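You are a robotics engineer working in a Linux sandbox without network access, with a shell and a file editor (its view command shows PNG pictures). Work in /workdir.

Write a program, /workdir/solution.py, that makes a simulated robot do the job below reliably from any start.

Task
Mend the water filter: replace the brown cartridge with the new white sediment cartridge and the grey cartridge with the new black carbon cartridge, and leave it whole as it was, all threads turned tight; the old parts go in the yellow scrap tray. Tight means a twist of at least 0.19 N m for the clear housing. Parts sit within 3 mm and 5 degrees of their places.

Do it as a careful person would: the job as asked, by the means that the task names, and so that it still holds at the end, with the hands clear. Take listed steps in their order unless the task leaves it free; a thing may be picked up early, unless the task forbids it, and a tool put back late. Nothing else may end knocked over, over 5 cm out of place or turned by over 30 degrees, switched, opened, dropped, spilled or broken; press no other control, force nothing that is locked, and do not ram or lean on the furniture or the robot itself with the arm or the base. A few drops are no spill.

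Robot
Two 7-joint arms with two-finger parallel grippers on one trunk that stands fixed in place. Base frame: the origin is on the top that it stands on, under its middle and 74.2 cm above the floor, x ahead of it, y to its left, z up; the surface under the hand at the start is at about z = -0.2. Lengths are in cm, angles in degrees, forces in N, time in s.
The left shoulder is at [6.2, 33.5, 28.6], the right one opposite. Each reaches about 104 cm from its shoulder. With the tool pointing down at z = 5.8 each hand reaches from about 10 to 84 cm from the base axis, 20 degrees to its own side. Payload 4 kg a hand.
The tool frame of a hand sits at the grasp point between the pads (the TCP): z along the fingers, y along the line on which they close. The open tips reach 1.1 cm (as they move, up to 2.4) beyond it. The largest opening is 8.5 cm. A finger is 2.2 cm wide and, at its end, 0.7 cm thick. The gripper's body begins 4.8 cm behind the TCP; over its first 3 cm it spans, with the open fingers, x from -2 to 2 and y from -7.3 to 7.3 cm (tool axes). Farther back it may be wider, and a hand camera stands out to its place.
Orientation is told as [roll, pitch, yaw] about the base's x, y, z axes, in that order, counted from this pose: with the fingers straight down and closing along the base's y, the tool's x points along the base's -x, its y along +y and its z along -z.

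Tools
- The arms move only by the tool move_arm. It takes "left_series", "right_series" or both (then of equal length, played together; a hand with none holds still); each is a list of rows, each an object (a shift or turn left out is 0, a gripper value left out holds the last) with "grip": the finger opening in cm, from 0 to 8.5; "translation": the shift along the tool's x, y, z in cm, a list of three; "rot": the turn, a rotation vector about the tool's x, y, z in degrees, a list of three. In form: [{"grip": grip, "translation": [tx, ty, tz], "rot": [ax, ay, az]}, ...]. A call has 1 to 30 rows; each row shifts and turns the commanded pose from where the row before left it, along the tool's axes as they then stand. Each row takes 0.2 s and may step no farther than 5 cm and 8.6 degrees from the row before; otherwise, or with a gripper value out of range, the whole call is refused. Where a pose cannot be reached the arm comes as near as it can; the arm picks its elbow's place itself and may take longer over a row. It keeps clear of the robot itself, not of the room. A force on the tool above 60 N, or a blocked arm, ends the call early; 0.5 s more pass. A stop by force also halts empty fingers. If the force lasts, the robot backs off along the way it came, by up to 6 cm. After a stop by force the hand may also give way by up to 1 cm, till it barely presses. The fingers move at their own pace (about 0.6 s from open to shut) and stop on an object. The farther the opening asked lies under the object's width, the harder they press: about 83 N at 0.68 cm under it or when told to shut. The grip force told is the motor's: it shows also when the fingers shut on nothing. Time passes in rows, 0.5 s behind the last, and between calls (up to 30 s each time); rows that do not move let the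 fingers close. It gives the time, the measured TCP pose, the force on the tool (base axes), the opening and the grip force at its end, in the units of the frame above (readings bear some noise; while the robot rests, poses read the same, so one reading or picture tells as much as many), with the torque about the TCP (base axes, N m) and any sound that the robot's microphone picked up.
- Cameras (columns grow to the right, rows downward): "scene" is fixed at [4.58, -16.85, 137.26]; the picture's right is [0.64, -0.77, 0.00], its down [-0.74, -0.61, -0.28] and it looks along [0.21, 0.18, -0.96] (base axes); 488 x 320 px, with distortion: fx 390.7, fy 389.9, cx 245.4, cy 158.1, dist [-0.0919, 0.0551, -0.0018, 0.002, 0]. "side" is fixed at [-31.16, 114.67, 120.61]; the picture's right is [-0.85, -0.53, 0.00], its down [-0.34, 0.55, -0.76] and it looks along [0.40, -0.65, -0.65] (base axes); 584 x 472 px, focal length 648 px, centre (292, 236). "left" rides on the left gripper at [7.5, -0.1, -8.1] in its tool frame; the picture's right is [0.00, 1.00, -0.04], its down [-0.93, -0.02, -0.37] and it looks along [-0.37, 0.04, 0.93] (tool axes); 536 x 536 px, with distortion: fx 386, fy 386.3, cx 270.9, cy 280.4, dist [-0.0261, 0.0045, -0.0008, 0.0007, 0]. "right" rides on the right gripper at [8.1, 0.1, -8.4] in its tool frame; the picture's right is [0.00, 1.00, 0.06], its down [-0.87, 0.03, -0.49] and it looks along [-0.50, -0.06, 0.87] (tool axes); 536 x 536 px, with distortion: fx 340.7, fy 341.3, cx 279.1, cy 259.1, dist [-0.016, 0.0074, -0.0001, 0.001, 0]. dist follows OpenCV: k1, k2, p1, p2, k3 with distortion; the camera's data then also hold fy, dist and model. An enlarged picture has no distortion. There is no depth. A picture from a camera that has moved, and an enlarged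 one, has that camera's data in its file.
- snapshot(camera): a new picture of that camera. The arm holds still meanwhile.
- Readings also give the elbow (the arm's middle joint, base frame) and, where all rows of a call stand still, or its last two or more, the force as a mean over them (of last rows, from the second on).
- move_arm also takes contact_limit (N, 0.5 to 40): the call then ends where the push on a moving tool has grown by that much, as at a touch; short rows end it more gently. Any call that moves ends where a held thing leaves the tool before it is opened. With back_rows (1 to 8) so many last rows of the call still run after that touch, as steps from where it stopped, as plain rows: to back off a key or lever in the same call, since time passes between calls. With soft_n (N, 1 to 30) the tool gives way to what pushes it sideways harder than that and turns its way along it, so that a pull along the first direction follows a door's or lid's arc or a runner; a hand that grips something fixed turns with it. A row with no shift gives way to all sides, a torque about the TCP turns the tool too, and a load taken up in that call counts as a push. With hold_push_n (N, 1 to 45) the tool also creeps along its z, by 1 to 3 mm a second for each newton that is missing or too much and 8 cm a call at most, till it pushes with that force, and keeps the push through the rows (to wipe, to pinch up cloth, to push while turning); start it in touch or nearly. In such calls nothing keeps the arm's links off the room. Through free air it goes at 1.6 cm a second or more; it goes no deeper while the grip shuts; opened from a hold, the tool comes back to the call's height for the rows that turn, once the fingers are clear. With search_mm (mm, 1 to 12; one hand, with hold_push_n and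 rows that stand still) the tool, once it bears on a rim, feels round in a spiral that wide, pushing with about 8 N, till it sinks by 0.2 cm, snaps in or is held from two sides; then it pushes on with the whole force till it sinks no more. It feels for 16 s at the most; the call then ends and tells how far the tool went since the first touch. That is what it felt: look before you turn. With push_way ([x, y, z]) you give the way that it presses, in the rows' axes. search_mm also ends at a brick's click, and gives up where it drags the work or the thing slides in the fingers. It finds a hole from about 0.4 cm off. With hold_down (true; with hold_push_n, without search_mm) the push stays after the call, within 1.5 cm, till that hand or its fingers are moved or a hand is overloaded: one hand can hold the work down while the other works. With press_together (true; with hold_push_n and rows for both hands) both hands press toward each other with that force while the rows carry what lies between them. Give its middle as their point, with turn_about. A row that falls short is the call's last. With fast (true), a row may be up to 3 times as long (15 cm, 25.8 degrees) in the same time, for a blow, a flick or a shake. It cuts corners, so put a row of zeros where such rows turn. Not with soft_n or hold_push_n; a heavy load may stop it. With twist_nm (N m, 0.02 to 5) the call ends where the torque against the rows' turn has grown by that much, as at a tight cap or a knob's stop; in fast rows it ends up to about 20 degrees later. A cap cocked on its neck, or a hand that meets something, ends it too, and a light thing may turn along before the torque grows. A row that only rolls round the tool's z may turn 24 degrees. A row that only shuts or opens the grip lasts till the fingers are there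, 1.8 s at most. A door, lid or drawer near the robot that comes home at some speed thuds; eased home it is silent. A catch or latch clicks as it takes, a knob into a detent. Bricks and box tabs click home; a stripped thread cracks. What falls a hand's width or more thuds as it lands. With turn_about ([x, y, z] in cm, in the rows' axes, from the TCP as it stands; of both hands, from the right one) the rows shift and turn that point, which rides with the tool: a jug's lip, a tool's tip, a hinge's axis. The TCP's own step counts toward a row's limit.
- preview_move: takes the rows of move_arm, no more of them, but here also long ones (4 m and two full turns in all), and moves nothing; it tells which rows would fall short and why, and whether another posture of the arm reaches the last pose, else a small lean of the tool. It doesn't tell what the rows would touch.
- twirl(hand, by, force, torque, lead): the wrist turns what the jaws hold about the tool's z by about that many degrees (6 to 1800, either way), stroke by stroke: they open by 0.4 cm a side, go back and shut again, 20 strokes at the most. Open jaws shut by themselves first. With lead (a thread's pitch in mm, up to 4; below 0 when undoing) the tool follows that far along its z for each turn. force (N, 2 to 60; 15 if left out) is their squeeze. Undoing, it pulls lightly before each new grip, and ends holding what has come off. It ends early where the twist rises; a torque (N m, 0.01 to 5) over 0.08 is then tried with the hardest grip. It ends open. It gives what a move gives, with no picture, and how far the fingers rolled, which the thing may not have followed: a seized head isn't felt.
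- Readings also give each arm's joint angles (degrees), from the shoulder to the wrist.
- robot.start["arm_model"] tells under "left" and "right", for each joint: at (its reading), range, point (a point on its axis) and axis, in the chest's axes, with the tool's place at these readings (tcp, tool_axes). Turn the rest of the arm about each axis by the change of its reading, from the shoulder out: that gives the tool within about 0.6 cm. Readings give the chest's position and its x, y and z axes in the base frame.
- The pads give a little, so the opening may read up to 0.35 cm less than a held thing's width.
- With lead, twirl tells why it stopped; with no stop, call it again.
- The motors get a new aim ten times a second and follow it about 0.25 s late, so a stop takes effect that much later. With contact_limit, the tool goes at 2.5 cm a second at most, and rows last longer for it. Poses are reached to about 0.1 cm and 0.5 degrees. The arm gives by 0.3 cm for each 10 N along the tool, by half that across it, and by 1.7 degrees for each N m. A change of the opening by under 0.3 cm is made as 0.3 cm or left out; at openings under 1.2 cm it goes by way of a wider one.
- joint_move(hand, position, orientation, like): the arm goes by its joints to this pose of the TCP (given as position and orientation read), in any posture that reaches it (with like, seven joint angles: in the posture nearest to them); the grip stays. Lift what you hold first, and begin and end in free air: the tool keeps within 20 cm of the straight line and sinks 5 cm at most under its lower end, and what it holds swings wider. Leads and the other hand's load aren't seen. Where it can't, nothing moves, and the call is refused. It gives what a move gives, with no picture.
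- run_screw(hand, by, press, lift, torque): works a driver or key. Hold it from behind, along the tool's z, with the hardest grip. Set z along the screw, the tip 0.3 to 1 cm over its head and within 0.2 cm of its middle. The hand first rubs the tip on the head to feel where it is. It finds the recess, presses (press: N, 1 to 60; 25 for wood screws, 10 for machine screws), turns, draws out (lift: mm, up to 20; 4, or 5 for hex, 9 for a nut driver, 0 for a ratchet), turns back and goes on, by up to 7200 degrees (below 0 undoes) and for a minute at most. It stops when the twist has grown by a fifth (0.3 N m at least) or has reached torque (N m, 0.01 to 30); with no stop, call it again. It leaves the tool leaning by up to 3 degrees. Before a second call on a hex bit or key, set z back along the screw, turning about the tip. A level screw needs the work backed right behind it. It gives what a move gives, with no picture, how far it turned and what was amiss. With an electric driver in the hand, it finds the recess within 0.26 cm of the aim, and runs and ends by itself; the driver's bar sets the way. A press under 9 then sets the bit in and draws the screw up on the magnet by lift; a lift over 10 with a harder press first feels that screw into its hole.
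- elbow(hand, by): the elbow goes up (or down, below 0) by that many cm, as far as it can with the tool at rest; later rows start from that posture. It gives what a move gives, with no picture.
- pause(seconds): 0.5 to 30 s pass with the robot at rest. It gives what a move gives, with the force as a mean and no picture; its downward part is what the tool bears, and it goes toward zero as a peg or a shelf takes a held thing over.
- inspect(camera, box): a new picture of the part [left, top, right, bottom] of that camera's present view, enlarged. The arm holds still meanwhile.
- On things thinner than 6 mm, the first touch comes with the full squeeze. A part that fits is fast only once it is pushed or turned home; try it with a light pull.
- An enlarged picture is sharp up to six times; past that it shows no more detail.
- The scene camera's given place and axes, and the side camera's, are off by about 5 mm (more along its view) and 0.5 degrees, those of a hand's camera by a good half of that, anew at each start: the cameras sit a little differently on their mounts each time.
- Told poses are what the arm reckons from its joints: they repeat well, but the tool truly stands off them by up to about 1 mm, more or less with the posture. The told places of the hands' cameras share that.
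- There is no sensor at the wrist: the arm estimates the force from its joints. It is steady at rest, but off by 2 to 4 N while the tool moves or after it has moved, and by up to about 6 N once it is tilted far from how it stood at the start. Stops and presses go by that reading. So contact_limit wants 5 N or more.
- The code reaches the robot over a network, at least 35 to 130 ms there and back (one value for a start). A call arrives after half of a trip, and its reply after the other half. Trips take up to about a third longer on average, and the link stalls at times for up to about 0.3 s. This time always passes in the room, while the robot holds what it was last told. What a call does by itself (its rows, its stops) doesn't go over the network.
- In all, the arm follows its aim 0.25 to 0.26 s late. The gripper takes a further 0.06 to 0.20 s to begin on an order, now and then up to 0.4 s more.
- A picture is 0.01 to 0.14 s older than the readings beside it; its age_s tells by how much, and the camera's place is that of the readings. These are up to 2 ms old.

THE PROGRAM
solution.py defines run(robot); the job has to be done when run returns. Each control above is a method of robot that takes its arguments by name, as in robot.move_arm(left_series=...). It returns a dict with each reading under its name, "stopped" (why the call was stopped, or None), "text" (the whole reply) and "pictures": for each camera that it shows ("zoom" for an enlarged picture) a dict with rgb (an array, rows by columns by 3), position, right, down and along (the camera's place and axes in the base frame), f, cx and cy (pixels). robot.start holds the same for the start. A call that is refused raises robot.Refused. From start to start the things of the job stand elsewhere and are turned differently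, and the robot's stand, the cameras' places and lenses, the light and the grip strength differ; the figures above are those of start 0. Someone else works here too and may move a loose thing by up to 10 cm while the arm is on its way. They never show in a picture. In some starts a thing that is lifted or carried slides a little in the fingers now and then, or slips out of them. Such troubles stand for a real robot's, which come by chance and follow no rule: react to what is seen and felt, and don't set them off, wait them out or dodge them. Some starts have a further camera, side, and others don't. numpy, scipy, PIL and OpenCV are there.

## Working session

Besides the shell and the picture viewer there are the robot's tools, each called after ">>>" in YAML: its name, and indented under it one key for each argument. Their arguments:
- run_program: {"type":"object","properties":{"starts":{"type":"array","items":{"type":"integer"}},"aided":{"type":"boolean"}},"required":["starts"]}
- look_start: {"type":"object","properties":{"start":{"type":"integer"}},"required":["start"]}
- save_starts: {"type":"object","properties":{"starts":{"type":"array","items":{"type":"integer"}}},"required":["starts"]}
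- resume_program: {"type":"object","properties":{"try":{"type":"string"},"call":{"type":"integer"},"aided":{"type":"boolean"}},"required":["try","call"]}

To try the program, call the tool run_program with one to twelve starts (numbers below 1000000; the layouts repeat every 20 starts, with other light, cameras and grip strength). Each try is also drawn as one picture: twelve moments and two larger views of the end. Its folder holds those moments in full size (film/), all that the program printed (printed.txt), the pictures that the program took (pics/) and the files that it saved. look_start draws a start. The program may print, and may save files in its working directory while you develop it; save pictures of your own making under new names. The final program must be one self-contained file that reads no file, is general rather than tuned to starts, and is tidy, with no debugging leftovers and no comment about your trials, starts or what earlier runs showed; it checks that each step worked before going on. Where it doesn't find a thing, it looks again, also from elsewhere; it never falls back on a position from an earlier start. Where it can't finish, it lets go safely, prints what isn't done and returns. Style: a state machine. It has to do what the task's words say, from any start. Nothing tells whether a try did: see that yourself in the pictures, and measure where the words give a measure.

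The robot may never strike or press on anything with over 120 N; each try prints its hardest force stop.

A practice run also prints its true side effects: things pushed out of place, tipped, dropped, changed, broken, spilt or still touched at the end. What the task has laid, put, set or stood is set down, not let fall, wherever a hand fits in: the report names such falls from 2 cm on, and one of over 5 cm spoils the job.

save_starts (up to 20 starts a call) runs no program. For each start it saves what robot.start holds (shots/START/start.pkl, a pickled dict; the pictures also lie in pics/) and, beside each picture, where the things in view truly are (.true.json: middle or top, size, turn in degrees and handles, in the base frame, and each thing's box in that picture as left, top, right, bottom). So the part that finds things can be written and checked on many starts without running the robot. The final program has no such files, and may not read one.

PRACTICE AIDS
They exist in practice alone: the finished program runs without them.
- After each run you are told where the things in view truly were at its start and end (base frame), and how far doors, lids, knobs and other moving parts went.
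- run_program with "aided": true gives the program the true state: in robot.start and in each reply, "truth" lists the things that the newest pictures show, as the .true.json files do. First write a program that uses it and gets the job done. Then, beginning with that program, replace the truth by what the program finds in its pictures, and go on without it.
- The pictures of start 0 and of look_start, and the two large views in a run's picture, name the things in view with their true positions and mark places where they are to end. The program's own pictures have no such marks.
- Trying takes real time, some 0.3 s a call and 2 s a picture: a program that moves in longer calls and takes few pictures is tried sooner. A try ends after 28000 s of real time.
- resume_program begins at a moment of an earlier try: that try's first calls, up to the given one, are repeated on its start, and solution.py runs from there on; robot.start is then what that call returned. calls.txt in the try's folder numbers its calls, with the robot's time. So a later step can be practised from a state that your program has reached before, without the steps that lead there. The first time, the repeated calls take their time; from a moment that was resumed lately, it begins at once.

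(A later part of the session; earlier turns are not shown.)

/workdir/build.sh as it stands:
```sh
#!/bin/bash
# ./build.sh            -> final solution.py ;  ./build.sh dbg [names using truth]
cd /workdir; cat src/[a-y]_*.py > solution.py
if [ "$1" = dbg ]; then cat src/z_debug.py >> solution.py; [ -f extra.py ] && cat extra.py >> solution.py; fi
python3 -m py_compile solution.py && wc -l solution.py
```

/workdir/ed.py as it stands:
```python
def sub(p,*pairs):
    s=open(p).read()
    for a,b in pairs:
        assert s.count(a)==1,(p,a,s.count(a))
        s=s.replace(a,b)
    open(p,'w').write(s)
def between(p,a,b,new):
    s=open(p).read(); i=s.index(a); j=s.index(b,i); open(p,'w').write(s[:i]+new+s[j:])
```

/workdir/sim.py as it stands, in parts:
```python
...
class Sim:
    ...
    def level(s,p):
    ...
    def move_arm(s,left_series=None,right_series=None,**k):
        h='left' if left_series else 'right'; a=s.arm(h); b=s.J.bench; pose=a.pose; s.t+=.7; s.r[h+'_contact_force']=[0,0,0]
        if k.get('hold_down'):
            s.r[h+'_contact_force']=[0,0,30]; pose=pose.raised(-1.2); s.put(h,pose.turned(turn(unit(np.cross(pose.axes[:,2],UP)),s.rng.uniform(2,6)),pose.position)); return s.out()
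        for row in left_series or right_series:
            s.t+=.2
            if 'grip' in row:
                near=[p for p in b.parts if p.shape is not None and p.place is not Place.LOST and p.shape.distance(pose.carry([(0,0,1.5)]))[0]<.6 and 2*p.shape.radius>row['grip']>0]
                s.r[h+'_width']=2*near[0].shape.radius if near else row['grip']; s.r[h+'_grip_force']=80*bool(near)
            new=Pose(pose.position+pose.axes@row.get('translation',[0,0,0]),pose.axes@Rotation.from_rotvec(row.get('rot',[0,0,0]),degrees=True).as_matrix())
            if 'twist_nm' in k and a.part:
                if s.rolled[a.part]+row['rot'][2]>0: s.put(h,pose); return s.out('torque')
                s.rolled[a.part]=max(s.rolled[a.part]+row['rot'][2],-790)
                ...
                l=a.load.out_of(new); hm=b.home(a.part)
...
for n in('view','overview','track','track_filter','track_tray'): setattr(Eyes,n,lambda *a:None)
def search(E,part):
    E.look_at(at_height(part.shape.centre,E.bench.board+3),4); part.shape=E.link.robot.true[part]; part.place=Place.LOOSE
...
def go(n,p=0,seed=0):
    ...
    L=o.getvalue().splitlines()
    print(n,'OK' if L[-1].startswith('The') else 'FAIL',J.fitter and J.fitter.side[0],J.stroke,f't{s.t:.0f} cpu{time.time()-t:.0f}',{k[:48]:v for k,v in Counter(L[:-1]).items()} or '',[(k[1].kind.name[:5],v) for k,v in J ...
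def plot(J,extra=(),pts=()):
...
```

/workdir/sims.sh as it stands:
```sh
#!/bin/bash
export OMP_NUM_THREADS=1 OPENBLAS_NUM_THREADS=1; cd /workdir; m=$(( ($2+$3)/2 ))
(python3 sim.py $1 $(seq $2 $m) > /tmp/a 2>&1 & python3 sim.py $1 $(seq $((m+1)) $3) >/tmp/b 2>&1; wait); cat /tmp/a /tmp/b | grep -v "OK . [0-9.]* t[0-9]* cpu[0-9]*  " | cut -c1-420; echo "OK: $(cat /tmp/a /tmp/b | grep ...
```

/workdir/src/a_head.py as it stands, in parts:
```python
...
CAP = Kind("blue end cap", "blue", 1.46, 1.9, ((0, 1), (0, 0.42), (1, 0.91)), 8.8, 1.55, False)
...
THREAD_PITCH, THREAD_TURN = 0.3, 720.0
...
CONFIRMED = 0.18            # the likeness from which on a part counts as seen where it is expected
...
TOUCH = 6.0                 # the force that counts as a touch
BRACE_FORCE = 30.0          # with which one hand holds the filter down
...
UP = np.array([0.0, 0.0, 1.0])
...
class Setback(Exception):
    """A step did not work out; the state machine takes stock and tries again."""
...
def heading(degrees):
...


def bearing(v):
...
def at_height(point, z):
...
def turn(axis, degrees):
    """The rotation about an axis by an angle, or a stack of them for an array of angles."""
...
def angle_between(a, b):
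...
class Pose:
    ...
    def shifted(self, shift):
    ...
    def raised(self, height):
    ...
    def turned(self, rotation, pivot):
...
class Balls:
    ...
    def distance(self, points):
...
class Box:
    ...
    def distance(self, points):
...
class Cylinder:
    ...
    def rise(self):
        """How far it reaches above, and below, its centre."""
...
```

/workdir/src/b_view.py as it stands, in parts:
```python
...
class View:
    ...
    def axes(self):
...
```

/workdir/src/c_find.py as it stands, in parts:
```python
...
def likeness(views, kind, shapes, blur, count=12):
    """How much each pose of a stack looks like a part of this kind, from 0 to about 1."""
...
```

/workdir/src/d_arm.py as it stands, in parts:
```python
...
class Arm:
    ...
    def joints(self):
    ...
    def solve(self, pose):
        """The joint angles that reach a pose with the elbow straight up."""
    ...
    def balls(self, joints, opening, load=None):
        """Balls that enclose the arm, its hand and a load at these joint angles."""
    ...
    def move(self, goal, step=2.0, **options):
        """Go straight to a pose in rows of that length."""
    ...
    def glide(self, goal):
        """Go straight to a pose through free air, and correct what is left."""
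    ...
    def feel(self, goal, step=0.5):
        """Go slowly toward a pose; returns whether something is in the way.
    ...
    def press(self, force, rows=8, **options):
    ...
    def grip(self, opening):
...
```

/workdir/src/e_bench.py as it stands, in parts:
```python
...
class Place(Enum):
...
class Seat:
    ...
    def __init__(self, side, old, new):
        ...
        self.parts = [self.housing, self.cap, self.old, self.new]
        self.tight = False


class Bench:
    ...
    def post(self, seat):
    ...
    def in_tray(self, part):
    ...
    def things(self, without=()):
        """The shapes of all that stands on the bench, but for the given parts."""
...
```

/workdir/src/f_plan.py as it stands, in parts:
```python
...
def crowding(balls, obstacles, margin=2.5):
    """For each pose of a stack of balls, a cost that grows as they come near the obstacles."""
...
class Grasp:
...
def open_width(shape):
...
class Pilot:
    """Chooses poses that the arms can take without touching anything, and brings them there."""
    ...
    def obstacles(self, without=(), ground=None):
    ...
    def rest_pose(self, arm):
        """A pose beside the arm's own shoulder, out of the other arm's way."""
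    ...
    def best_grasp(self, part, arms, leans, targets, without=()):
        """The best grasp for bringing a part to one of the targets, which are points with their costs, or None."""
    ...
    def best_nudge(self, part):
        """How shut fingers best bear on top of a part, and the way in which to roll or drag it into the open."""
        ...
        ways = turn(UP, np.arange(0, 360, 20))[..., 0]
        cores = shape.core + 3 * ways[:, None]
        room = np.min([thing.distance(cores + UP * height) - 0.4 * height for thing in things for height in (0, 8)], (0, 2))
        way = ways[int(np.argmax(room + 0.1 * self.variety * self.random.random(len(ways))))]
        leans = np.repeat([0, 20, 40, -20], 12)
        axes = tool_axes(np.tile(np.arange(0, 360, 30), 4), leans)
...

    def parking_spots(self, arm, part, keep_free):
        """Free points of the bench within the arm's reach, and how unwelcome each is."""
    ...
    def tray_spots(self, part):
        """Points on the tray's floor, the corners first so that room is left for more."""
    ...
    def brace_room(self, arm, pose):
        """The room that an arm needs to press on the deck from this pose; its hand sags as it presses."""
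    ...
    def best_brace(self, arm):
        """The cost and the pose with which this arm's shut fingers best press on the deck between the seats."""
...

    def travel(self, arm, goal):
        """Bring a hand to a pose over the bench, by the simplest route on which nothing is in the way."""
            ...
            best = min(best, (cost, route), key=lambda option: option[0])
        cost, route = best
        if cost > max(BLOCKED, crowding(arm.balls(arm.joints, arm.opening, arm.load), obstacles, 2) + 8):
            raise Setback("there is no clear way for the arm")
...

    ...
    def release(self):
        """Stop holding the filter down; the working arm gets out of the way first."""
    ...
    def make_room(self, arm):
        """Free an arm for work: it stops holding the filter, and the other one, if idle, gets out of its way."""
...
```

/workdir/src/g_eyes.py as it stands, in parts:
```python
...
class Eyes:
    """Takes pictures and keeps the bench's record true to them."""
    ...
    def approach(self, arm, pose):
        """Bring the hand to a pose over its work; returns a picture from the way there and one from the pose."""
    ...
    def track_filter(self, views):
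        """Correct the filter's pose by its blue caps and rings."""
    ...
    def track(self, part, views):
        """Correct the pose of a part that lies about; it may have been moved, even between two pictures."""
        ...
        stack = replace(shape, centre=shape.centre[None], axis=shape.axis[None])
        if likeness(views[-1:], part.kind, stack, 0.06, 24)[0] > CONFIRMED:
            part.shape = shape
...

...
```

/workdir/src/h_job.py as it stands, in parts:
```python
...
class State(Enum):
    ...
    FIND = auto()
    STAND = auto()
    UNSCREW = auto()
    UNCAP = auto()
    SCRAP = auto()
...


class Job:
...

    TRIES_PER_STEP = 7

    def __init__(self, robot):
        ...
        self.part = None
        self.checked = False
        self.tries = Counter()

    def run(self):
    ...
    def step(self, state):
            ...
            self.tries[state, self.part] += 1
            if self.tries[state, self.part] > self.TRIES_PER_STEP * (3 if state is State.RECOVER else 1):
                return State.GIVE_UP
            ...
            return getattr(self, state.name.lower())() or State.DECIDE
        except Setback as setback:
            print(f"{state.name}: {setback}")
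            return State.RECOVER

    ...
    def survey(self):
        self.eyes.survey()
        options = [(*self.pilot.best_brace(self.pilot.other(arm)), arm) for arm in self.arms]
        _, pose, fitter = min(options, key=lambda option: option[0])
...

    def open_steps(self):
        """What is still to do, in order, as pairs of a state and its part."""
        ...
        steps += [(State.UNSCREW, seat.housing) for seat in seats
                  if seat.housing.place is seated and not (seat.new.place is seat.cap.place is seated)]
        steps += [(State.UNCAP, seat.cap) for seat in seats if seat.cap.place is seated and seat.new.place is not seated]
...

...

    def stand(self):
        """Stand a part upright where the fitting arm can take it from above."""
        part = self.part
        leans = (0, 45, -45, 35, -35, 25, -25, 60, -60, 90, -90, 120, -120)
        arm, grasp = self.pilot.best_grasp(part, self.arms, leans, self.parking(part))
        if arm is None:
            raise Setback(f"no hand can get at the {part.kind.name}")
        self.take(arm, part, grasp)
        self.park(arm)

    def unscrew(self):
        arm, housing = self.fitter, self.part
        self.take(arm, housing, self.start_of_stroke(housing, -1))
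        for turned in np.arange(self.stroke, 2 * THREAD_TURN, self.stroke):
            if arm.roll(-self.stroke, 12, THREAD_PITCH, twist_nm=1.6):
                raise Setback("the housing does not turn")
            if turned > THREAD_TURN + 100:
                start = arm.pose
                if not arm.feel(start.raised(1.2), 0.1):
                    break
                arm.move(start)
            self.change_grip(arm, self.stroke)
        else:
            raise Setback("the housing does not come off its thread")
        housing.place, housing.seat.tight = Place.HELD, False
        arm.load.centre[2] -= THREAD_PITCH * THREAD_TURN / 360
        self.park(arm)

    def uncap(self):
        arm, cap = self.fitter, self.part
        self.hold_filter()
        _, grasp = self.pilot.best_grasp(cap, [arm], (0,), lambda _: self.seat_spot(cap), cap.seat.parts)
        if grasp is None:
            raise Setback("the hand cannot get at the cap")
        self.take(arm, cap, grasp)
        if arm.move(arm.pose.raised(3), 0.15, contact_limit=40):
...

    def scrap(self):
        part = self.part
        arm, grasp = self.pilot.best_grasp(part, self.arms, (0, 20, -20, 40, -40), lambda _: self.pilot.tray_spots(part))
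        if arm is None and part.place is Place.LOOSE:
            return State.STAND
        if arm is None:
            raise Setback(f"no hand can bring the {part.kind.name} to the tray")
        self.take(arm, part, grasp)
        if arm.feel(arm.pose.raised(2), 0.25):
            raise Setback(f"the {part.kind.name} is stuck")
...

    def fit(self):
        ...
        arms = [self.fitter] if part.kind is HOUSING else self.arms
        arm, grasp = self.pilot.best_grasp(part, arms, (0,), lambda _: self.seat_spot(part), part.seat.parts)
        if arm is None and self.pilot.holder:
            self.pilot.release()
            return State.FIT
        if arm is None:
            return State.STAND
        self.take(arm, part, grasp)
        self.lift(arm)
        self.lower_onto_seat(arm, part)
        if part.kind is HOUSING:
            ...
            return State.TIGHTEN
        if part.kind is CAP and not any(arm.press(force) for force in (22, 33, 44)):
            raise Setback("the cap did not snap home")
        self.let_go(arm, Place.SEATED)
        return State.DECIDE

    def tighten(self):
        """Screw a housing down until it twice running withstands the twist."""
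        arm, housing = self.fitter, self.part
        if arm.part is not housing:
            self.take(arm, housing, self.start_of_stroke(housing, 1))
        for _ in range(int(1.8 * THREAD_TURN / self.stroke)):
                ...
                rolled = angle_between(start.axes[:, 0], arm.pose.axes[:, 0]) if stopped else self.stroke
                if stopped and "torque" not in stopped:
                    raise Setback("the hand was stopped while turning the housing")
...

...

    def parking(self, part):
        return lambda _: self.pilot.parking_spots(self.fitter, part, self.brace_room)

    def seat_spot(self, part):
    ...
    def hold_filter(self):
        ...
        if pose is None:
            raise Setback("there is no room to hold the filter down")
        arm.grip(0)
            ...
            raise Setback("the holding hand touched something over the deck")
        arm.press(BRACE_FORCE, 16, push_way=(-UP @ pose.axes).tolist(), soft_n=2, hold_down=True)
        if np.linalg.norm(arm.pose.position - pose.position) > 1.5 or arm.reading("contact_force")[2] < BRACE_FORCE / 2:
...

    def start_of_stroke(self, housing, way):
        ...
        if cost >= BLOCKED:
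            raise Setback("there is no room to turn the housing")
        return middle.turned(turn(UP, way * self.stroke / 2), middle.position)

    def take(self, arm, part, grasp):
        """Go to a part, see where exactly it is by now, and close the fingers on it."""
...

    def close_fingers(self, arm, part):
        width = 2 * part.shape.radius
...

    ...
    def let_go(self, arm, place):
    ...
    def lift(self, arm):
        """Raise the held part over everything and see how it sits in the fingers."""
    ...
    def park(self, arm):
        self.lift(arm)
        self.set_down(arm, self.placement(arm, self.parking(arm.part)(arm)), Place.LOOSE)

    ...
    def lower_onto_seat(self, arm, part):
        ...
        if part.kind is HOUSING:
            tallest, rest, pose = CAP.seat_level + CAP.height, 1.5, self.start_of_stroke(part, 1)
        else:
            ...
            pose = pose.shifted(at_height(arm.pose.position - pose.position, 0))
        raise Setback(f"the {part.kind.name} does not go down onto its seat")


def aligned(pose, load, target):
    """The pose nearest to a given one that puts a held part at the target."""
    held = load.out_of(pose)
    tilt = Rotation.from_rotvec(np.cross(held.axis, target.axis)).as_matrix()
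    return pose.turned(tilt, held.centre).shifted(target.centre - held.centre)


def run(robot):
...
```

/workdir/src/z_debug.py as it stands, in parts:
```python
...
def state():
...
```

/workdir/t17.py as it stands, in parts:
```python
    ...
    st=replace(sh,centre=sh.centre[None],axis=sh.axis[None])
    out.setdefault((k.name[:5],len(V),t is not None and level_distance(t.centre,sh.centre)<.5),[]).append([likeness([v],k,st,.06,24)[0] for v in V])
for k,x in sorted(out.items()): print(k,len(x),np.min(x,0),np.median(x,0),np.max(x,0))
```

```bash
cd /workdir && python3 - <<'E'
from ed import *
sub('src/g_eyes.py',('''        if likeness(views[-1:], part.kind, stack, 0.06, 24)[0] > CONFIRMED:''','''        witnesses = views if part.place is Place.SCRAPPED else views[-1:]
        if likeness(witnesses, replace(part.kind, colour="any"), stack, 0.06, 24)[0] > CONFIRMED:'''))
p='src/h_job.py'
sub(p,("    STAND = auto()\n","    STAND = auto()\n    FREE = auto()\n"))
between(p,'''        options = [(*self.pilot.best_brace(self''','''    def open_steps''','''        self.share_out_work()

''')
between(p,'''    def stand(self):''','''    def unscrew''','''    def stand(self):
        """Stand a part upright where the fitting arm can take it from above."""
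        leans = (0, 45, -45, 35, -35, 25, -25, 60, -60, 90, -90, 120, -120)
        grasp = self.pilot.best_grasp(self.part, self.arms, leans, self.parking(self.part))
        if grasp is None:
            return State.FREE
        self.take(self.part, grasp)
        self.park(grasp.arm)
        return State.DECIDE

    def free(self):
        """Make room round a part that no hand can get at: move its neighbour, or nudge it into the open."""
        bench, part = self.bench, self.part
        if part is part.seat.old and bench.in_tray(part):
            part.place = Place.SCRAPPED
            return State.DECIDE
        for other in sorted(bench.parts, key=lambda other: other.shape.distance(part.shape.core).min()):
            near = other.shape.distance(part.shape.core).min() < 3 + other.shape.height
            if other is not part and other.place is Place.LOOSE and near and (part, other) not in self.moved_apart:
                self.moved_apart.add((part, other))
                self.part = other
                return State.STAND
        grasp, way = self.pilot.best_nudge(part)
        if grasp is None:
            raise Setback(f"no hand can get at the {part.kind.name}")
        arm = grasp.arm
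        self.reach_for(part, grasp)
        down = (-UP @ arm.pose.axes).tolist()
        arm.press(TOUCH, push_way=down)
        arm.move(arm.pose.shifted(3 * way), 0.2, hold_push_n=TOUCH, push_way=down)
        part.place = Place.LOST
        self.pilot.rise(arm)
        return State.DECIDE

''')
sub(p,("self.take(arm, housing, self.start_of_stroke(housing, -1))","self.take(housing, self.start_of_stroke(housing, -1))"),
("self.take(arm, housing, self.start_of_stroke(housing, 1))","self.take(housing, self.start_of_stroke(housing, 1))"),
("_, grasp = self.pilot.best_grasp(cap, [arm], (0,), lambda _: self.seat_spot(cap), cap.seat.parts)","grasp = self.pilot.best_grasp(cap, [arm], (0,), self.seat_spot(cap), cap.seat.parts)"),
('''            raise Setback("the hand cannot get at the cap")
        self.take(arm, cap, grasp)''','''            self.share_out_work()
            raise Setback("the hand cannot get at the cap")
        self.take(cap, grasp)'''),
('''        arm, grasp = self.pilot.best_grasp(part, self.arms, (0, 20, -20, 40, -40), lambda _: self.pilot.tray_spots(part))
        if arm is None and part.place is Place.LOOSE:
            return State.STAND
        if arm is None:
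            raise Setback(f"no hand can bring the {part.kind.name} to the tray")
        self.take(arm, part, grasp)
''','''        grasp = self.pilot.best_grasp(part, self.arms, (0, 20, -20, 40, -40), self.pilot.tray_spots(part))
        if grasp is None:
            part.place = Place.LOOSE
            return State.STAND
        arm = grasp.arm
        self.take(part, grasp)
'''),
('''        arm, grasp = self.pilot.best_grasp(part, arms, (0,), lambda _: self.seat_spot(part), part.seat.parts)
        if arm is None and self.pilot.holder:
            self.pilot.release()
            return State.FIT
        if arm is None:
            return State.STAND
        self.take(arm, part, grasp)
        self.lift(arm)
''','''        grasp = self.pilot.best_grasp(part, arms, (0,), self.seat_spot(part), part.seat.parts)
        if grasp is None and self.pilot.holder:
            self.pilot.release()
            return State.FIT
        if grasp is None:
            return State.STAND
        arm = grasp.arm
        self.take(part, grasp)
        self.lift(arm)
        arm.link.snapped = False
'''),
('''        if part.kind is CAP and not any(arm.press(force) for force in (22, 33, 44)):
            raise Setback("the cap did not snap home")
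''','''        if part.kind is CAP:
            self.press_home(arm)
'''),
('''        return lambda _: self.pilot.parking_spots(''','''        return self.pilot.parking_spots('''),
("self.parking(arm.part)(arm)","self.parking(arm.part)"),
('''    def parking(self, part):''','''    def share_out_work(self):
        """Choose which arm turns the housings and which one holds the filter down."""
        pilot = self.pilot
        pilot.release()
        _, pose, holder = min(((*pilot.best_brace(arm), arm) for arm in self.arms), key=lambda option: option[0])
        if pose is None:
            raise Setback("neither hand can hold the filter down")
        self.fitter, self.brace_room = pilot.other(holder), pilot.brace_room(holder, pose)

    def parking(self, part):'''),
('''            raise Setback("there is no room to hold the filter down")''','''            self.share_out_work()
            raise Setback("there is no room to hold the filter down")'''),
("arm.press(BRACE_FORCE, 16,","arm.press(BRACE_FORCE, 11,"),
('''            raise Setback("there is no room to turn the housing")
        return middle.turned(turn(UP, way * self.stroke / 2), middle.position)
''','''            self.share_out_work()
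            raise Setback("there is no room to turn the housing")
        return Grasp(self.fitter, middle.turned(turn(UP, way * self.stroke / 2), middle.position), open_width(housing.shape))
'''),
("1.5, self.start_of_stroke(part, 1)","1.5, self.start_of_stroke(part, 1).pose"),
('''        raise Setback(f"the {part.kind.name} does not go down onto its seat")
''','''        raise Setback(f"the {part.kind.name} does not go down onto its seat")

    def press_home(self, arm):
        """Press the held cap harder and harder until it has been heard to snap onto its post."""
        for force in (14, 20, 27, 35, 44):
            arm.press(force)
            if arm.link.snapped:
                return
        raise Setback("the cap did not snap home")
'''))
between(p,'''    def take(self, arm, part, grasp):''','''    def close_fingers''','''    def reach_for(self, part, grasp):
        """Go to a part, see where exactly it is by now, and bring the fingers down to it."""
        arm, pose, planned = grasp.arm, grasp.pose, part.shape
        self.pilot.make_room(arm)
        arm.grip(grasp.opening)
        clear = max(planned.centre[2] + planned.rise + 4.5 - pose.position[2], 3)
        views = self.eyes.approach(arm, pose.raised(clear))
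        if part.place is Place.SEATED:
            self.eyes.track_filter(views)
        else:
            self.eyes.track(part, views)
        shift = part.shape.centre - planned.centre
        if np.linalg.norm(shift) > 1.5 or angle_between(planned.axis, part.shape.axis) > 12:
            raise Setback(f"the {part.kind.name} has moved")
        swivel = 0 if planned.upright else bearing(part.shape.axis) - bearing(planned.axis)
        pose = pose.turned(turn(UP, swivel), planned.centre).shifted(shift)
        arm.glide(pose.raised(clear - 0.7))
        if arm.feel(pose) and arm.pose.position[2] > pose.position[2] + 0.5:
            raise Setback(f"the fingers touched something on their way to the {part.kind.name}")

    def take(self, part, grasp):
        self.reach_for(part, grasp)
        self.close_fingers(grasp.arm, part)
        if part.place is not Place.SEATED:
            part.place = Place.HELD

''')
sub('sim.py',("        for row in left_series or right_series:\n","""        if 'push_way' in k and 'translation' in (left_series or right_series)[0]:
            d=pose.axes@np.sum([r['translation'] for r in left_series or right_series],0); q=s.J.part; sh=q.shape; al=sh.axis*(d@sh.axis)
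            s.true[q]=replace(sh,centre=sh.centre+(d if sh.upright else al+(d-al)/2))
        for row in left_series or right_series:
"""),("if k[0] is State.STAND]","if k[0] in(State.STAND,State.FREE)]"),("(k[1].kind.name[:5],v)","k[0].name[0]+k[1].kind.name[:3]+str(v)"),("{k[:48]:v for k,v in Counter(L[:-1]).items()}","{k[:48]:v for k,v in Counter(L[:-1]).items() if 'slipped' not in k}"))
E
sed -i 's/likeness(\[v\],k,/likeness([v],replace(k,colour="any"),/' t17.py; python3 t17.py 017 018; sed -i 's/grep -v "OK . \[0-9.\]\* t\[0-9\]\* cpu\[0-9\]\*  "/grep -v "OK . [0-9.]* t[0-9]* cpu[0-9]*  [^F]*$"/' sims.sh;  time ./sims.sh 0 0 39; ./sims.sh 0.1 0 39
```

```text
('black', 2, True) 21 [0.38 0.34] [0.52 0.46] [0.55 0.61]
('blue ', 2, False) 4 [0.44 0.  ] [0.46 0.01] [0.48 0.01]
('blue ', 2, True) 50 [0.4 0.4] [0.45 0.52] [0.5  0.59]
('brown', 2, True) 3 [0.48 0.38] [0.51 0.43] [0.52 0.43]
('brown', 3, True) 18 [0.41 0.43 0.42] [0.47 0.48 0.47] [0.52 0.52 0.52]
('clear', 2, True) 36 [0.31 0.28] [0.38 0.34] [0.43 0.41]
('grey ', 2, True) 8 [0.28 0.34] [0.39 0.38] [0.49 0.43]
('grey ', 3, True) 18 [0.26 0.41 0.42] [0.45 0.48 0.46] [0.51 0.52 0.52]
('white', 2, True) 20 [0.36 0.35] [0.5  0.45] [0.54 0.53]
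OK: 40
Traceback (most recent call last):
  File "/workdir/sim.py", line 89, in <module>
    for n in sys.argv[2:]: go(int(n)%40,float(sys.argv[1]),int(n)//40)
                           ~~^^^^^^^^^^^^^^^^^^^^^^^^^^^^^^^^^^^^^^^^^
  File "/workdir/sim.py", line 75, in go
    with contextlib.redirect_stdout(o): J.run()
                                        ~~~~~^^
  File "/workdir/src/h_job.py", line 43, in run
    state = self.step(state)
  File "/workdir/src/h_job.py", line 52, in step
    return getattr(self, state.name.lower())() or State.DECIDE
           ~~~~~~~~~~~~~~~~~~~~~~~~~~~~~~~~~^^
  File "/workdir/src/h_job.py", line 117, in free
    if other is not part and other.place is Place.LOOSE and near and (part, other) not in self.moved_apart:
                                                                                          ^^^^^^^^^^^^^^^^
AttributeError: 'Job' object has no attribute 'moved_apart'
20 FAIL r 144.0 t469 cpu8 {'STAND: there is no clear way for the arm': 6} ['Sblu8'] [('blue end cap', ([ 17., -50.,  1.]), ([ 1. , -0.1, 0. ])), ('blue end cap', ([ 50., -23.,  1.]), ([ 0.4, -0.9, 0. ]))]
Traceback (most recent call last):
  File "/workdir/sim.py", line 89, in <module>
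    for n in sys.argv[2:]: go(int(n)%40,float(sys.argv[1]),int(n)//40)
                           ~~^^^^^^^^^^^^^^^^^^^^^^^^^^^^^^^^^^^^^^^^^
  File "/workdir/sim.py", line 75, in go
    with contextlib.redirect_stdout(o): J.run()
                                        ~~~~~^^
  File "/workdir/src/h_job.py", line 43, in run
    state = self.step(state)
  File "/workdir/src/h_job.py", line 52, in step
    return getattr(self, state.name.lower())() or State.DECIDE
           ~~~~~~~~~~~~~~~~~~~~~~~~~~~~~~~~~^^
  File "/workdir/src/h_job.py", line 117, in free
    if other is not part and other.place is Place.LOOSE and near and (part, other) not in self.moved_apart:
                                                                                          ^^^^^^^^^^^^^^^^
AttributeError: 'Job' object has no attribute 'moved_apart'
OK: 3
real	2m21.371s
user	4m37.242s
sys	0m0.391s
```

```bash
cd /workdir && python3 - <<'E'
from ed import *
sub('src/h_job.py',('''        self.checked = False
        self.tries''','''        self.checked = False
        self.moved_apart = set()
        self.tries'''))
E
./sims.sh 0.1 0 79
```

```text
1 OK r 144.0 t1479 cpu11  ['Sgre3', 'Fgre2', 'Scle2'] [('grey cartridge', ([27., -8., 2.]), ([0.3, 0.9, 0. ])), ('clear housing', ([40., 10., 3.]), ([ 0.1, -1. , 0. ]))]
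4 FAIL l 144.0 t873 cpu6  ['Sblu7', 'Fblu7'] [('blue end cap', ([43., 7., 1.]), ([-0., -0., -1.]))]
6 OK l 144.0 t1648 cpu14  ['Sbla1', 'Swhi1', 'Scle3', 'Fcle1'] [('white sediment cartridge', ([47., 26., 3.]), ([ 0., -1., 0.])), ('clear housing', ([46., 16., 4.]), ([ 0.5, -0.9, 0. ]))]
13 FAIL l 144.0 t1265 cpu8  ['Sbla1', 'Sblu7', 'Fblu7'] [('blue end cap', ([41., -6., 2.]), ([0., 0., 1.])), ('black carbon cartridge', ([28., 17., 2.]), ([ 0.5, -0.9, 0. ]))]
20 FAIL r 144.0 t469 cpu8 {'STAND: there is no clear way for the arm': 6} ['Sblu8'] [('blue end cap', ([ 17., -50.,  1.]), ([ 1. , -0.1, 0. ])), ('blue end cap', ([ 50., -23.,  1.]), ([ 0.4, -0.9, 0. ]))]
23 OK r 144.0 t1514 cpu16  ['Sbla1', 'Sblu3', 'Fblu1', 'Scle1'] [('black carbon cartridge', ([26., -8., 2.]), ([-0.9, 0.4, 0. ])), ('blue end cap', ([29., -8., 2.]), ([ 0.7, -0.7, 0. ]))]
25 OK l 144.0 t1720 cpu21  ['Scle2', 'Fcle1', 'Sblu6'] [('clear housing', ([24., 2., 3.]), ([-0.1, 1. , 0. ])), ('blue end cap', ([48., 32., 1.]), ([-0.9, 0.5, 0. ]))]
28 OK r 144.0 t1746 cpu14  ['Sblu5', 'Fblu3', 'Sblu1'] [('blue end cap', ([48., 5., 1.]), ([-0., -0., -1.])), ('blue end cap', ([ 33., -14.,  2.]), ([-1. , 0.1, 0. ]))]
30 FAIL l 144.0 t443 cpu7 {'FREE: no hand can get at the clear housing': 6} ['Scle8', 'Fcle6'] [('clear housing', ([58., -7., 3.]), ([0.1, 1. , 0. ])), ('clear housing', ([26., 32., 2.]), ([-0.1, 1. , 0. ]))]
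31 FAIL r 144.0 t292 cpu7 {'FREE: no hand can get at the clear housing': 7} ['Scle8', 'Fcle7'] [('clear housing', ([61., 0., 3.]), ([ 0.3, -1. , 0. ]))]
0 OK r 144.0 t1511 cpu14  ['Sblu5', 'Fblu2'] [('blue end cap', ([44., 6., 2.]), ([ 1. , -0.3, 0. ])), ('blue end cap', ([ 23., -54.,  1.]), ([-0.9, 0.4, 0. ]))]
1 FAIL r 144.0 t1179 cpu12  ['Sblu8', 'Fblu5'] [('blue end cap', ([ 36., -48.,  1.]), ([-0., -0., -1.])), ('blue end cap', ([ 45., -14.,  1.]), ([ 0.5, -0.8, 0. ]))]
4 OK l 144.0 t1431 cpu11  ['Sgre3', 'Fgre1'] [('grey cartridge', ([28., 1., 2.]), ([ 0.1, -1. , 0. ])), ('grey cartridge', ([17., 1., 1.]), ([-0.7, 0.8, 0. ]))]
6 FAIL l 144.0 t743 cpu8 {'FIT: there is no clear way for the arm': 6, 'GIVE_UP: there is no clear way for the arm': 1} ['Sbla1', 'Swhi2'] [('white sediment cartridge', ([29., 20., 3.]), ([0.9, 0.4, 0. ])), ('white sediment cartridge', ([30., 19., 3.]), ([-0.8, 0.6, 0. ]))]
11 FAIL r 144.0 t1008 cpu11 {'STAND: there is no clear way for the arm': 7} ['Sbla1', 'Scle8'] [('black carbon cartridge', ([23., -7., 3.]), ([-0.6, 0.8, 0. ])), ('clear housing', ([ 48., -42.,  3.]), ([0.2, 1. , 0. ]))]
13 OK l 144.0 t1370 cpu11 {'STAND: there is no clear way for the arm': 4} ['Sbro5'] [('brown cartridge', ([ 38., -17.,  2.]), ([0.3, 1. , 0. ]))]
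15 OK r 144.0 t1489 cpu16  ['Sblu3', 'Fblu1', 'Sgre1'] [('blue end cap', ([36., -7., 2.]), ([0.4, 0.9, 0. ])), ('grey cartridge', ([ 35., -24.,  3.]), ([-1. , -0.1, 0. ]))]
21 FAIL r 144.0 t1068 cpu12  ['Sgre7', 'Fgre7'] [('grey cartridge', ([ 43., -21.,  1.]), ([ 0., -1., 0.]))]
22 FAIL l 144.0 t993 cpu8 {'FREE: no hand can get at the blue end cap': 4} ['Sblu8', 'Fblu7'] [('white sediment cartridge', ([51., 31., 5.]), ([0., 0., 1.])), ('blue end cap', ([47., 0., 1.]), ([-0., -0., -1.]))]
23 FAIL r 144.0 t1323 cpu13  ['Scle1', 'Sblu7', 'Fblu7'] [('clear housing', ([22., -3., 3.]), ([-0.5, 0.9, 0. ])), ('blue end cap', ([45., -7., 0.]), ([-0., -0., -1.]))]
24 FAIL l 144.0 t1168 cpu8  ['Sblu7', 'Fblu7'] [('blue end cap', ([44., -3., 1.]), ([-0., -0., -1.]))]
25 OK l 144.0 t1409 cpu9 {'FIT: there is no clear way for the arm': 1} ['Sblu2'] [('blue end cap', ([48., 43., 1.]), ([1., 0., 0.])), ('blue end cap', ([50., 44., 1.]), ([-0.9, 0.3, 0. ]))]
27 FAIL r None t205 cpu3 {'FIND: there is no clear way for the arm': 7, 'GIVE_UP: there is no clear way for the arm': 1} ['Sbla1'] [('black carbon cartridge', ([56., 20., 4.]), ([0., 0., 1.]))]
36 OK r 144.0 t1540 cpu9  ['Scle1', 'Sblu2', 'Fblu2'] [('clear housing', ([ 25., -14.,  3.]), ([-0.6, 0.8, 0. ])), ('blue end cap', ([ 33., -32.,  1.]), ([0., 0., 1.]))]
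OK: 67
```

```bash
cd /workdir && cat > t18.py <<'E'
from sim import *
tr=Pilot.travel
class Stop(Exception): pass
def travel(P,arm,goal):
    try: tr(P,arm,goal)
    except Setback as e:
        if 'clear way' in str(e): raise Stop(P,arm,goal)
        raise
Pilot.travel=travel
for n in map(int,sys.argv[1:]):
    try: go(n%40,.1,n//40)
    except Stop as e:
        P,arm,goal=e.args; ob=P.obstacles()+[P.other(arm).body]; print(n,'holder',P.holder and P.holder.side,arm.joints.round(),arm.solve(goal).round(),arm.opening,arm.pose.position,goal.position)
        B=arm.balls(np.linspace(arm.joints,arm.solve(goal),12),arm.opening,arm.load); G=np.array([(s.distance(B.centres)-B.radii) for s in ob]); print('  ',G.min((0,2)).round(1),G.min(2).argmin(0)-len(ob))
E
python3 t18.py 20 46 51 53 65 67
```

```text
20 holder None [-55. -10.  -0. 104.  -0.  86.   0.] [ 48.  58.   0.  29. -13.  87. -25.] 8.5 [19.76 52.64 37.  ] [ 47.81 -23.97  22.21]
   [ 3.6  3.6  3.6  3.6  3.6  3.6 -0.6 -4.2 -5.6 -4.6 -1.   2.2] [-6 -6 -6 -6 -6 -6 -3 -3 -3 -3 -3 -4]
46 holder None [ 71.  31.   0. 115. 158.  28.  14.] [-55. -10.  -0. 104.  -0.  86.   0.] 5.074901960784315 [31.87 27.34 22.89] [ 19.76 -52.66  37.  ]
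   [ 3.6  3.6  3.6  1.4 -1.6  1.6  3.6  3.6  3.6  3.6  3.6  3.6] [-5 -5 -5 -3 -3 -3 -5 -5 -5 -5 -5 -5]
51 holder None [-55. -10.  -0. 104.   0.  86.   0.] [57. 54.  0. 41. -6. 52. 37.] 8.074302361044834 [19.77 52.67 37.  ] [ 48.92 -36.84  24.47]
   [ 3.6  3.6  3.6  3.6  3.6  2.4 -2.  -3.9 -3.  -1.2 -0.   3.6] [-6 -6 -6 -6 -6 -3 -3 -3 -3 -3 -4 -6]
53 holder None [-55. -10.  -0. 104.   0.  86.   0.] [ 26.  43.   0.  78.   1. 106. 162.] 8.5 [ 19.77 -52.65  37.  ] [ 36.11 -18.71  22.03]
   [ 3.6  3.6  3.6  3.6  3.6  3.6  3.6  3.6  1.9  0.4 -0.   0.8] [-5 -5 -5 -5 -5 -5 -5 -5 -3 -3 -3 -3]
65 holder None [-55. -10.  -0. 104.  -0.  86.   0.] [ 64.  52.   0.  39.  -0.  89. -68.] 5.208318676100074 [ 19.78 -52.66  37.  ] [34.3  24.9  23.32]
   [ 3.6  3.6  3.6  3.6  3.6  1.9 -1.2 -2.2 -0.7  3.4  3.6  3.6] [-5 -5 -5 -5 -5 -3 -3 -3 -3 -3 -5 -5]
67 holder None [ 62.  60.   0.  40.  46.  74. -87.] [-55. -10.  -0. 104.  -0.  86.   0.] 3.526370541571447 [58.37 21.43 22.55] [ 19.77 -52.67  37.  ]
   [ 3.6 -1.1 -0.5 -3.9 -4.4 -2.3  2.   3.6  3.6  3.6  3.6  3.6] [-5 -4 -3 -3 -3 -3 -3 -5 -5 -5 -5 -5]
```

```bash
cd /workdir && python3 - <<'E'
from ed import *
between('src/f_plan.py','''    def travel(self, arm, goal):''','''        cost, route = best
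''','''    def routes(self, arm, goal):
        """Lists of joint angles that lead to a pose: the plain ones first, then detours with the arm drawn in."""
        start, end, rest = arm.joints, arm.solve(goal), arm.solve(self.rest_pose(arm))
        onward, inward = self.random.random((2, 60, 7))
        detours = (start + (end - start) * onward) * (1 - inward) + rest * inward
        detours[:, 0], detours[:, 2] = start[0] + (end - start)[0] * onward[:, 0], 0
        for detour, lift in product([[], [rest], *detours[:, None]], (0, 7, 14)):
            stops = [arm.solve(arm.pose.raised(lift)), *detour, arm.solve(goal.raised(lift))] if lift else detour
            yield [start, *filter(arm.reaches, stops), end]

    def travel(self, arm, goal):
        """Bring a hand to a pose over the bench, by the simplest route on which nothing is in the way."""
        self.rise(arm)
        obstacles = self.obstacles() + [self.other(arm).body]
        best = (np.inf, None)
        for index, route in enumerate(self.routes(arm, goal)):
            samples = np.concatenate([np.linspace(a, b, 20)[1:] for a, b in zip(route, route[1:])])
            cost = crowding(arm.balls(samples, arm.opening, arm.load), obstacles, 2).max() + len(route)
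            best = min(best, (cost + 0.3 * self.variety * self.random.random(), route), key=lambda option: option[0])
            if best[0] < 3 + index / 20:
                break
''')
between('src/f_plan.py','''        cores = shape.core + 3 * ways[:, None]''','''        leans = np.repeat([0, 20, 40, -20], 12)''','''        cores = shape.core + (ways[:, None] * np.arange(2, 22, 2)[:, None])[:, :, None]
        gaps, room = (np.min([thing.distance(cores + UP * height) for thing in things], (0, 3)) for height in (0, 7))
        passable = np.minimum.accumulate(gaps, 1) > min(shape.radius, shape.height / 2) - 0.3
        merit = (np.minimum(gaps, 6) + np.minimum(room, 11) - np.arange(10) / 4) * passable
        way = ways[int(np.argmax(merit.max(1) + 0.2 * gaps[:, 0]))]
''')
sub('src/h_job.py',('''arm.pose.shifted(3 * way), 0.2,''','''arm.pose.shifted(way * (6 if slides else 3)), 0.2,'''),
('''        down = (-UP @ arm.pose.axes).tolist()
''','''        down = (-UP @ arm.pose.axes).tolist()
        slides = part.shape.upright or abs(way @ part.shape.axis) > 0.9
'''),("    TRIES_PER_STEP = 7","    TRIES_PER_STEP = 8"),("(3 if state is State.RECOVER else 1)","(3 if state in (State.RECOVER, State.STAND, State.FIND) else 1)"))
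E
./sims.sh 0.1 0 79 | grep "FAIL\|OK:\|clear way\|rror"
```

```text
31 FAIL r 144.0 t296 cpu9 {'FREE: no hand can get at the clear housing': 8} ['Scle9', 'Fcle9'] [('clear housing', ([61., 0., 3.]), ([ 0.3, -1. , 0. ]))]
1 FAIL r 144.0 t1331 cpu16  ['Sblu11', 'Fblu9', 'Scle1'] [('blue end cap', ([ 36., -48.,  1.]), ([-0., -0., -1.])), ('blue end cap', ([ 45., -14.,  1.]), ([ 0.5, -0.8, 0. ]))]
22 FAIL l 144.0 t853 cpu7 {'FREE: no hand can get at the blue end cap': 7} ['Sblu9', 'Fblu9'] [('white sediment cartridge', ([51., 31., 5.]), ([0., 0., 1.])), ('blue end cap', ([47., 0., 1.]), ([-0., -0., -1.]))]
36 FAIL r 144.0 t1112 cpu14 {'FREE: there is no clear way for the arm': 5} ['Scle1', 'Sblu7', 'Fblu7'] [('clear housing', ([ 25., -14.,  3.]), ([-0.6, 0.8, 0. ])), ('blue end cap', ([ 33., -32.,  1.]), ([0., 0., 1.]))]
OK: 76
```

```bash
cd /workdir && python3 - <<'E'
from ed import *
sub('sim.py',("def search(E,part):",'''def track(E,part,views):
    s=E.link.robot; b=E.bench
    if s.p<0 and s.rng.random()<-s.p and len(s.drops)<3:
        for k in range(999):
            c=part.shape.centre+heading(s.rng.uniform(0,360))*s.rng.uniform(4,10); sh=replace(part.shape,centre=at_height(c,s.level(c)+part.shape.rise))
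            if min(t.distance(sh.core).min() for t in b.things([part])+[b.tray])>sh.radius+.5: break
        s.true[part]=sh; s.drops.append((part.kind.name,sh.centre.round())); part.place=Place.LOST; raise Setback('slipped')
Eyes.track=track
def search(E,part):'''))
E
./sims.sh -0.4 0 39 | cut -c1-250; python3 t18.py 76
```

```text
30 OK l 144.0 t1409 cpu8  ['Sblu3', 'Fblu1', 'Scle1'] [('white sediment cartridge', ([15., -6., 5.])), ('blue end cap', ([35., -1., 1.])), ('blue end cap', ([29., -0., 1.]))]
OK: 40
76 holder None [ 57.  38.   0.  81. -45.  38.  74.] [ 81.  40.   0.  77.  46.  44. -79.] 0.0 [ 31.98 -31.29  22.36] [ 31.98 -31.29  22.36]
   [ 3.6  3.6  3.6  3.6  3.6  3.6  3.6  3.6  3.6  3.6  1.9 -0. ] [-6 -6 -6 -6 -6 -6 -6 -6 -6 -6 -1 -1]
```

```bash
cd /workdir && python3 - <<'E'
from ed import *
sub('src/e_bench.py',('''        self.tight = False
''','''        self.turned = 0.0       # how far the housing has been screwed on since it was last off
        self.tight = self.crooked = False
'''))
sub('src/h_job.py',
("if seat.housing.place is seated and not (seat.new.place is seat.cap.place is seated)]","if seat.housing.place is seated and (seat.crooked or not seat.new.place is seat.cap.place is seated)]"),
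('''        housing.place, housing.seat.tight = Place.HELD, False
''','''        housing.place, housing.seat.turned = Place.HELD, 0.0
        housing.seat.tight = housing.seat.crooked = False
'''),
('''        arm, housing = self.fitter, self.part
        if arm.part is not housing:''','''        arm, housing, seat = self.fitter, self.part, self.part.seat
        if arm.part is not housing:'''),
('''                if stopped and "torque" not in stopped:''','''                seat.turned += rolled - rolled_before
                if stopped and "torque" not in stopped:'''),
('''                    self.let_go(arm, Place.SEATED)
                    housing.seat.tight = True
''','''                    seat.crooked = seat.turned < THREAD_TURN / 2
                    seat.tight = not seat.crooked
                    self.let_go(arm, Place.SEATED)
'''),
('''until it twice running withstands the twist."""''','''until it twice running withstands the twist; an early stop means a crossed thread."""'''),
('''        except Setback as setback:
            print(f"{state.name}''','''        except (Setback, ValueError) as setback:
            print(f"{state.name}'''))
E
./sims.sh 0 0 7; ./build.sh dbg
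```

```text
OK: 8
2144 solution.py
```

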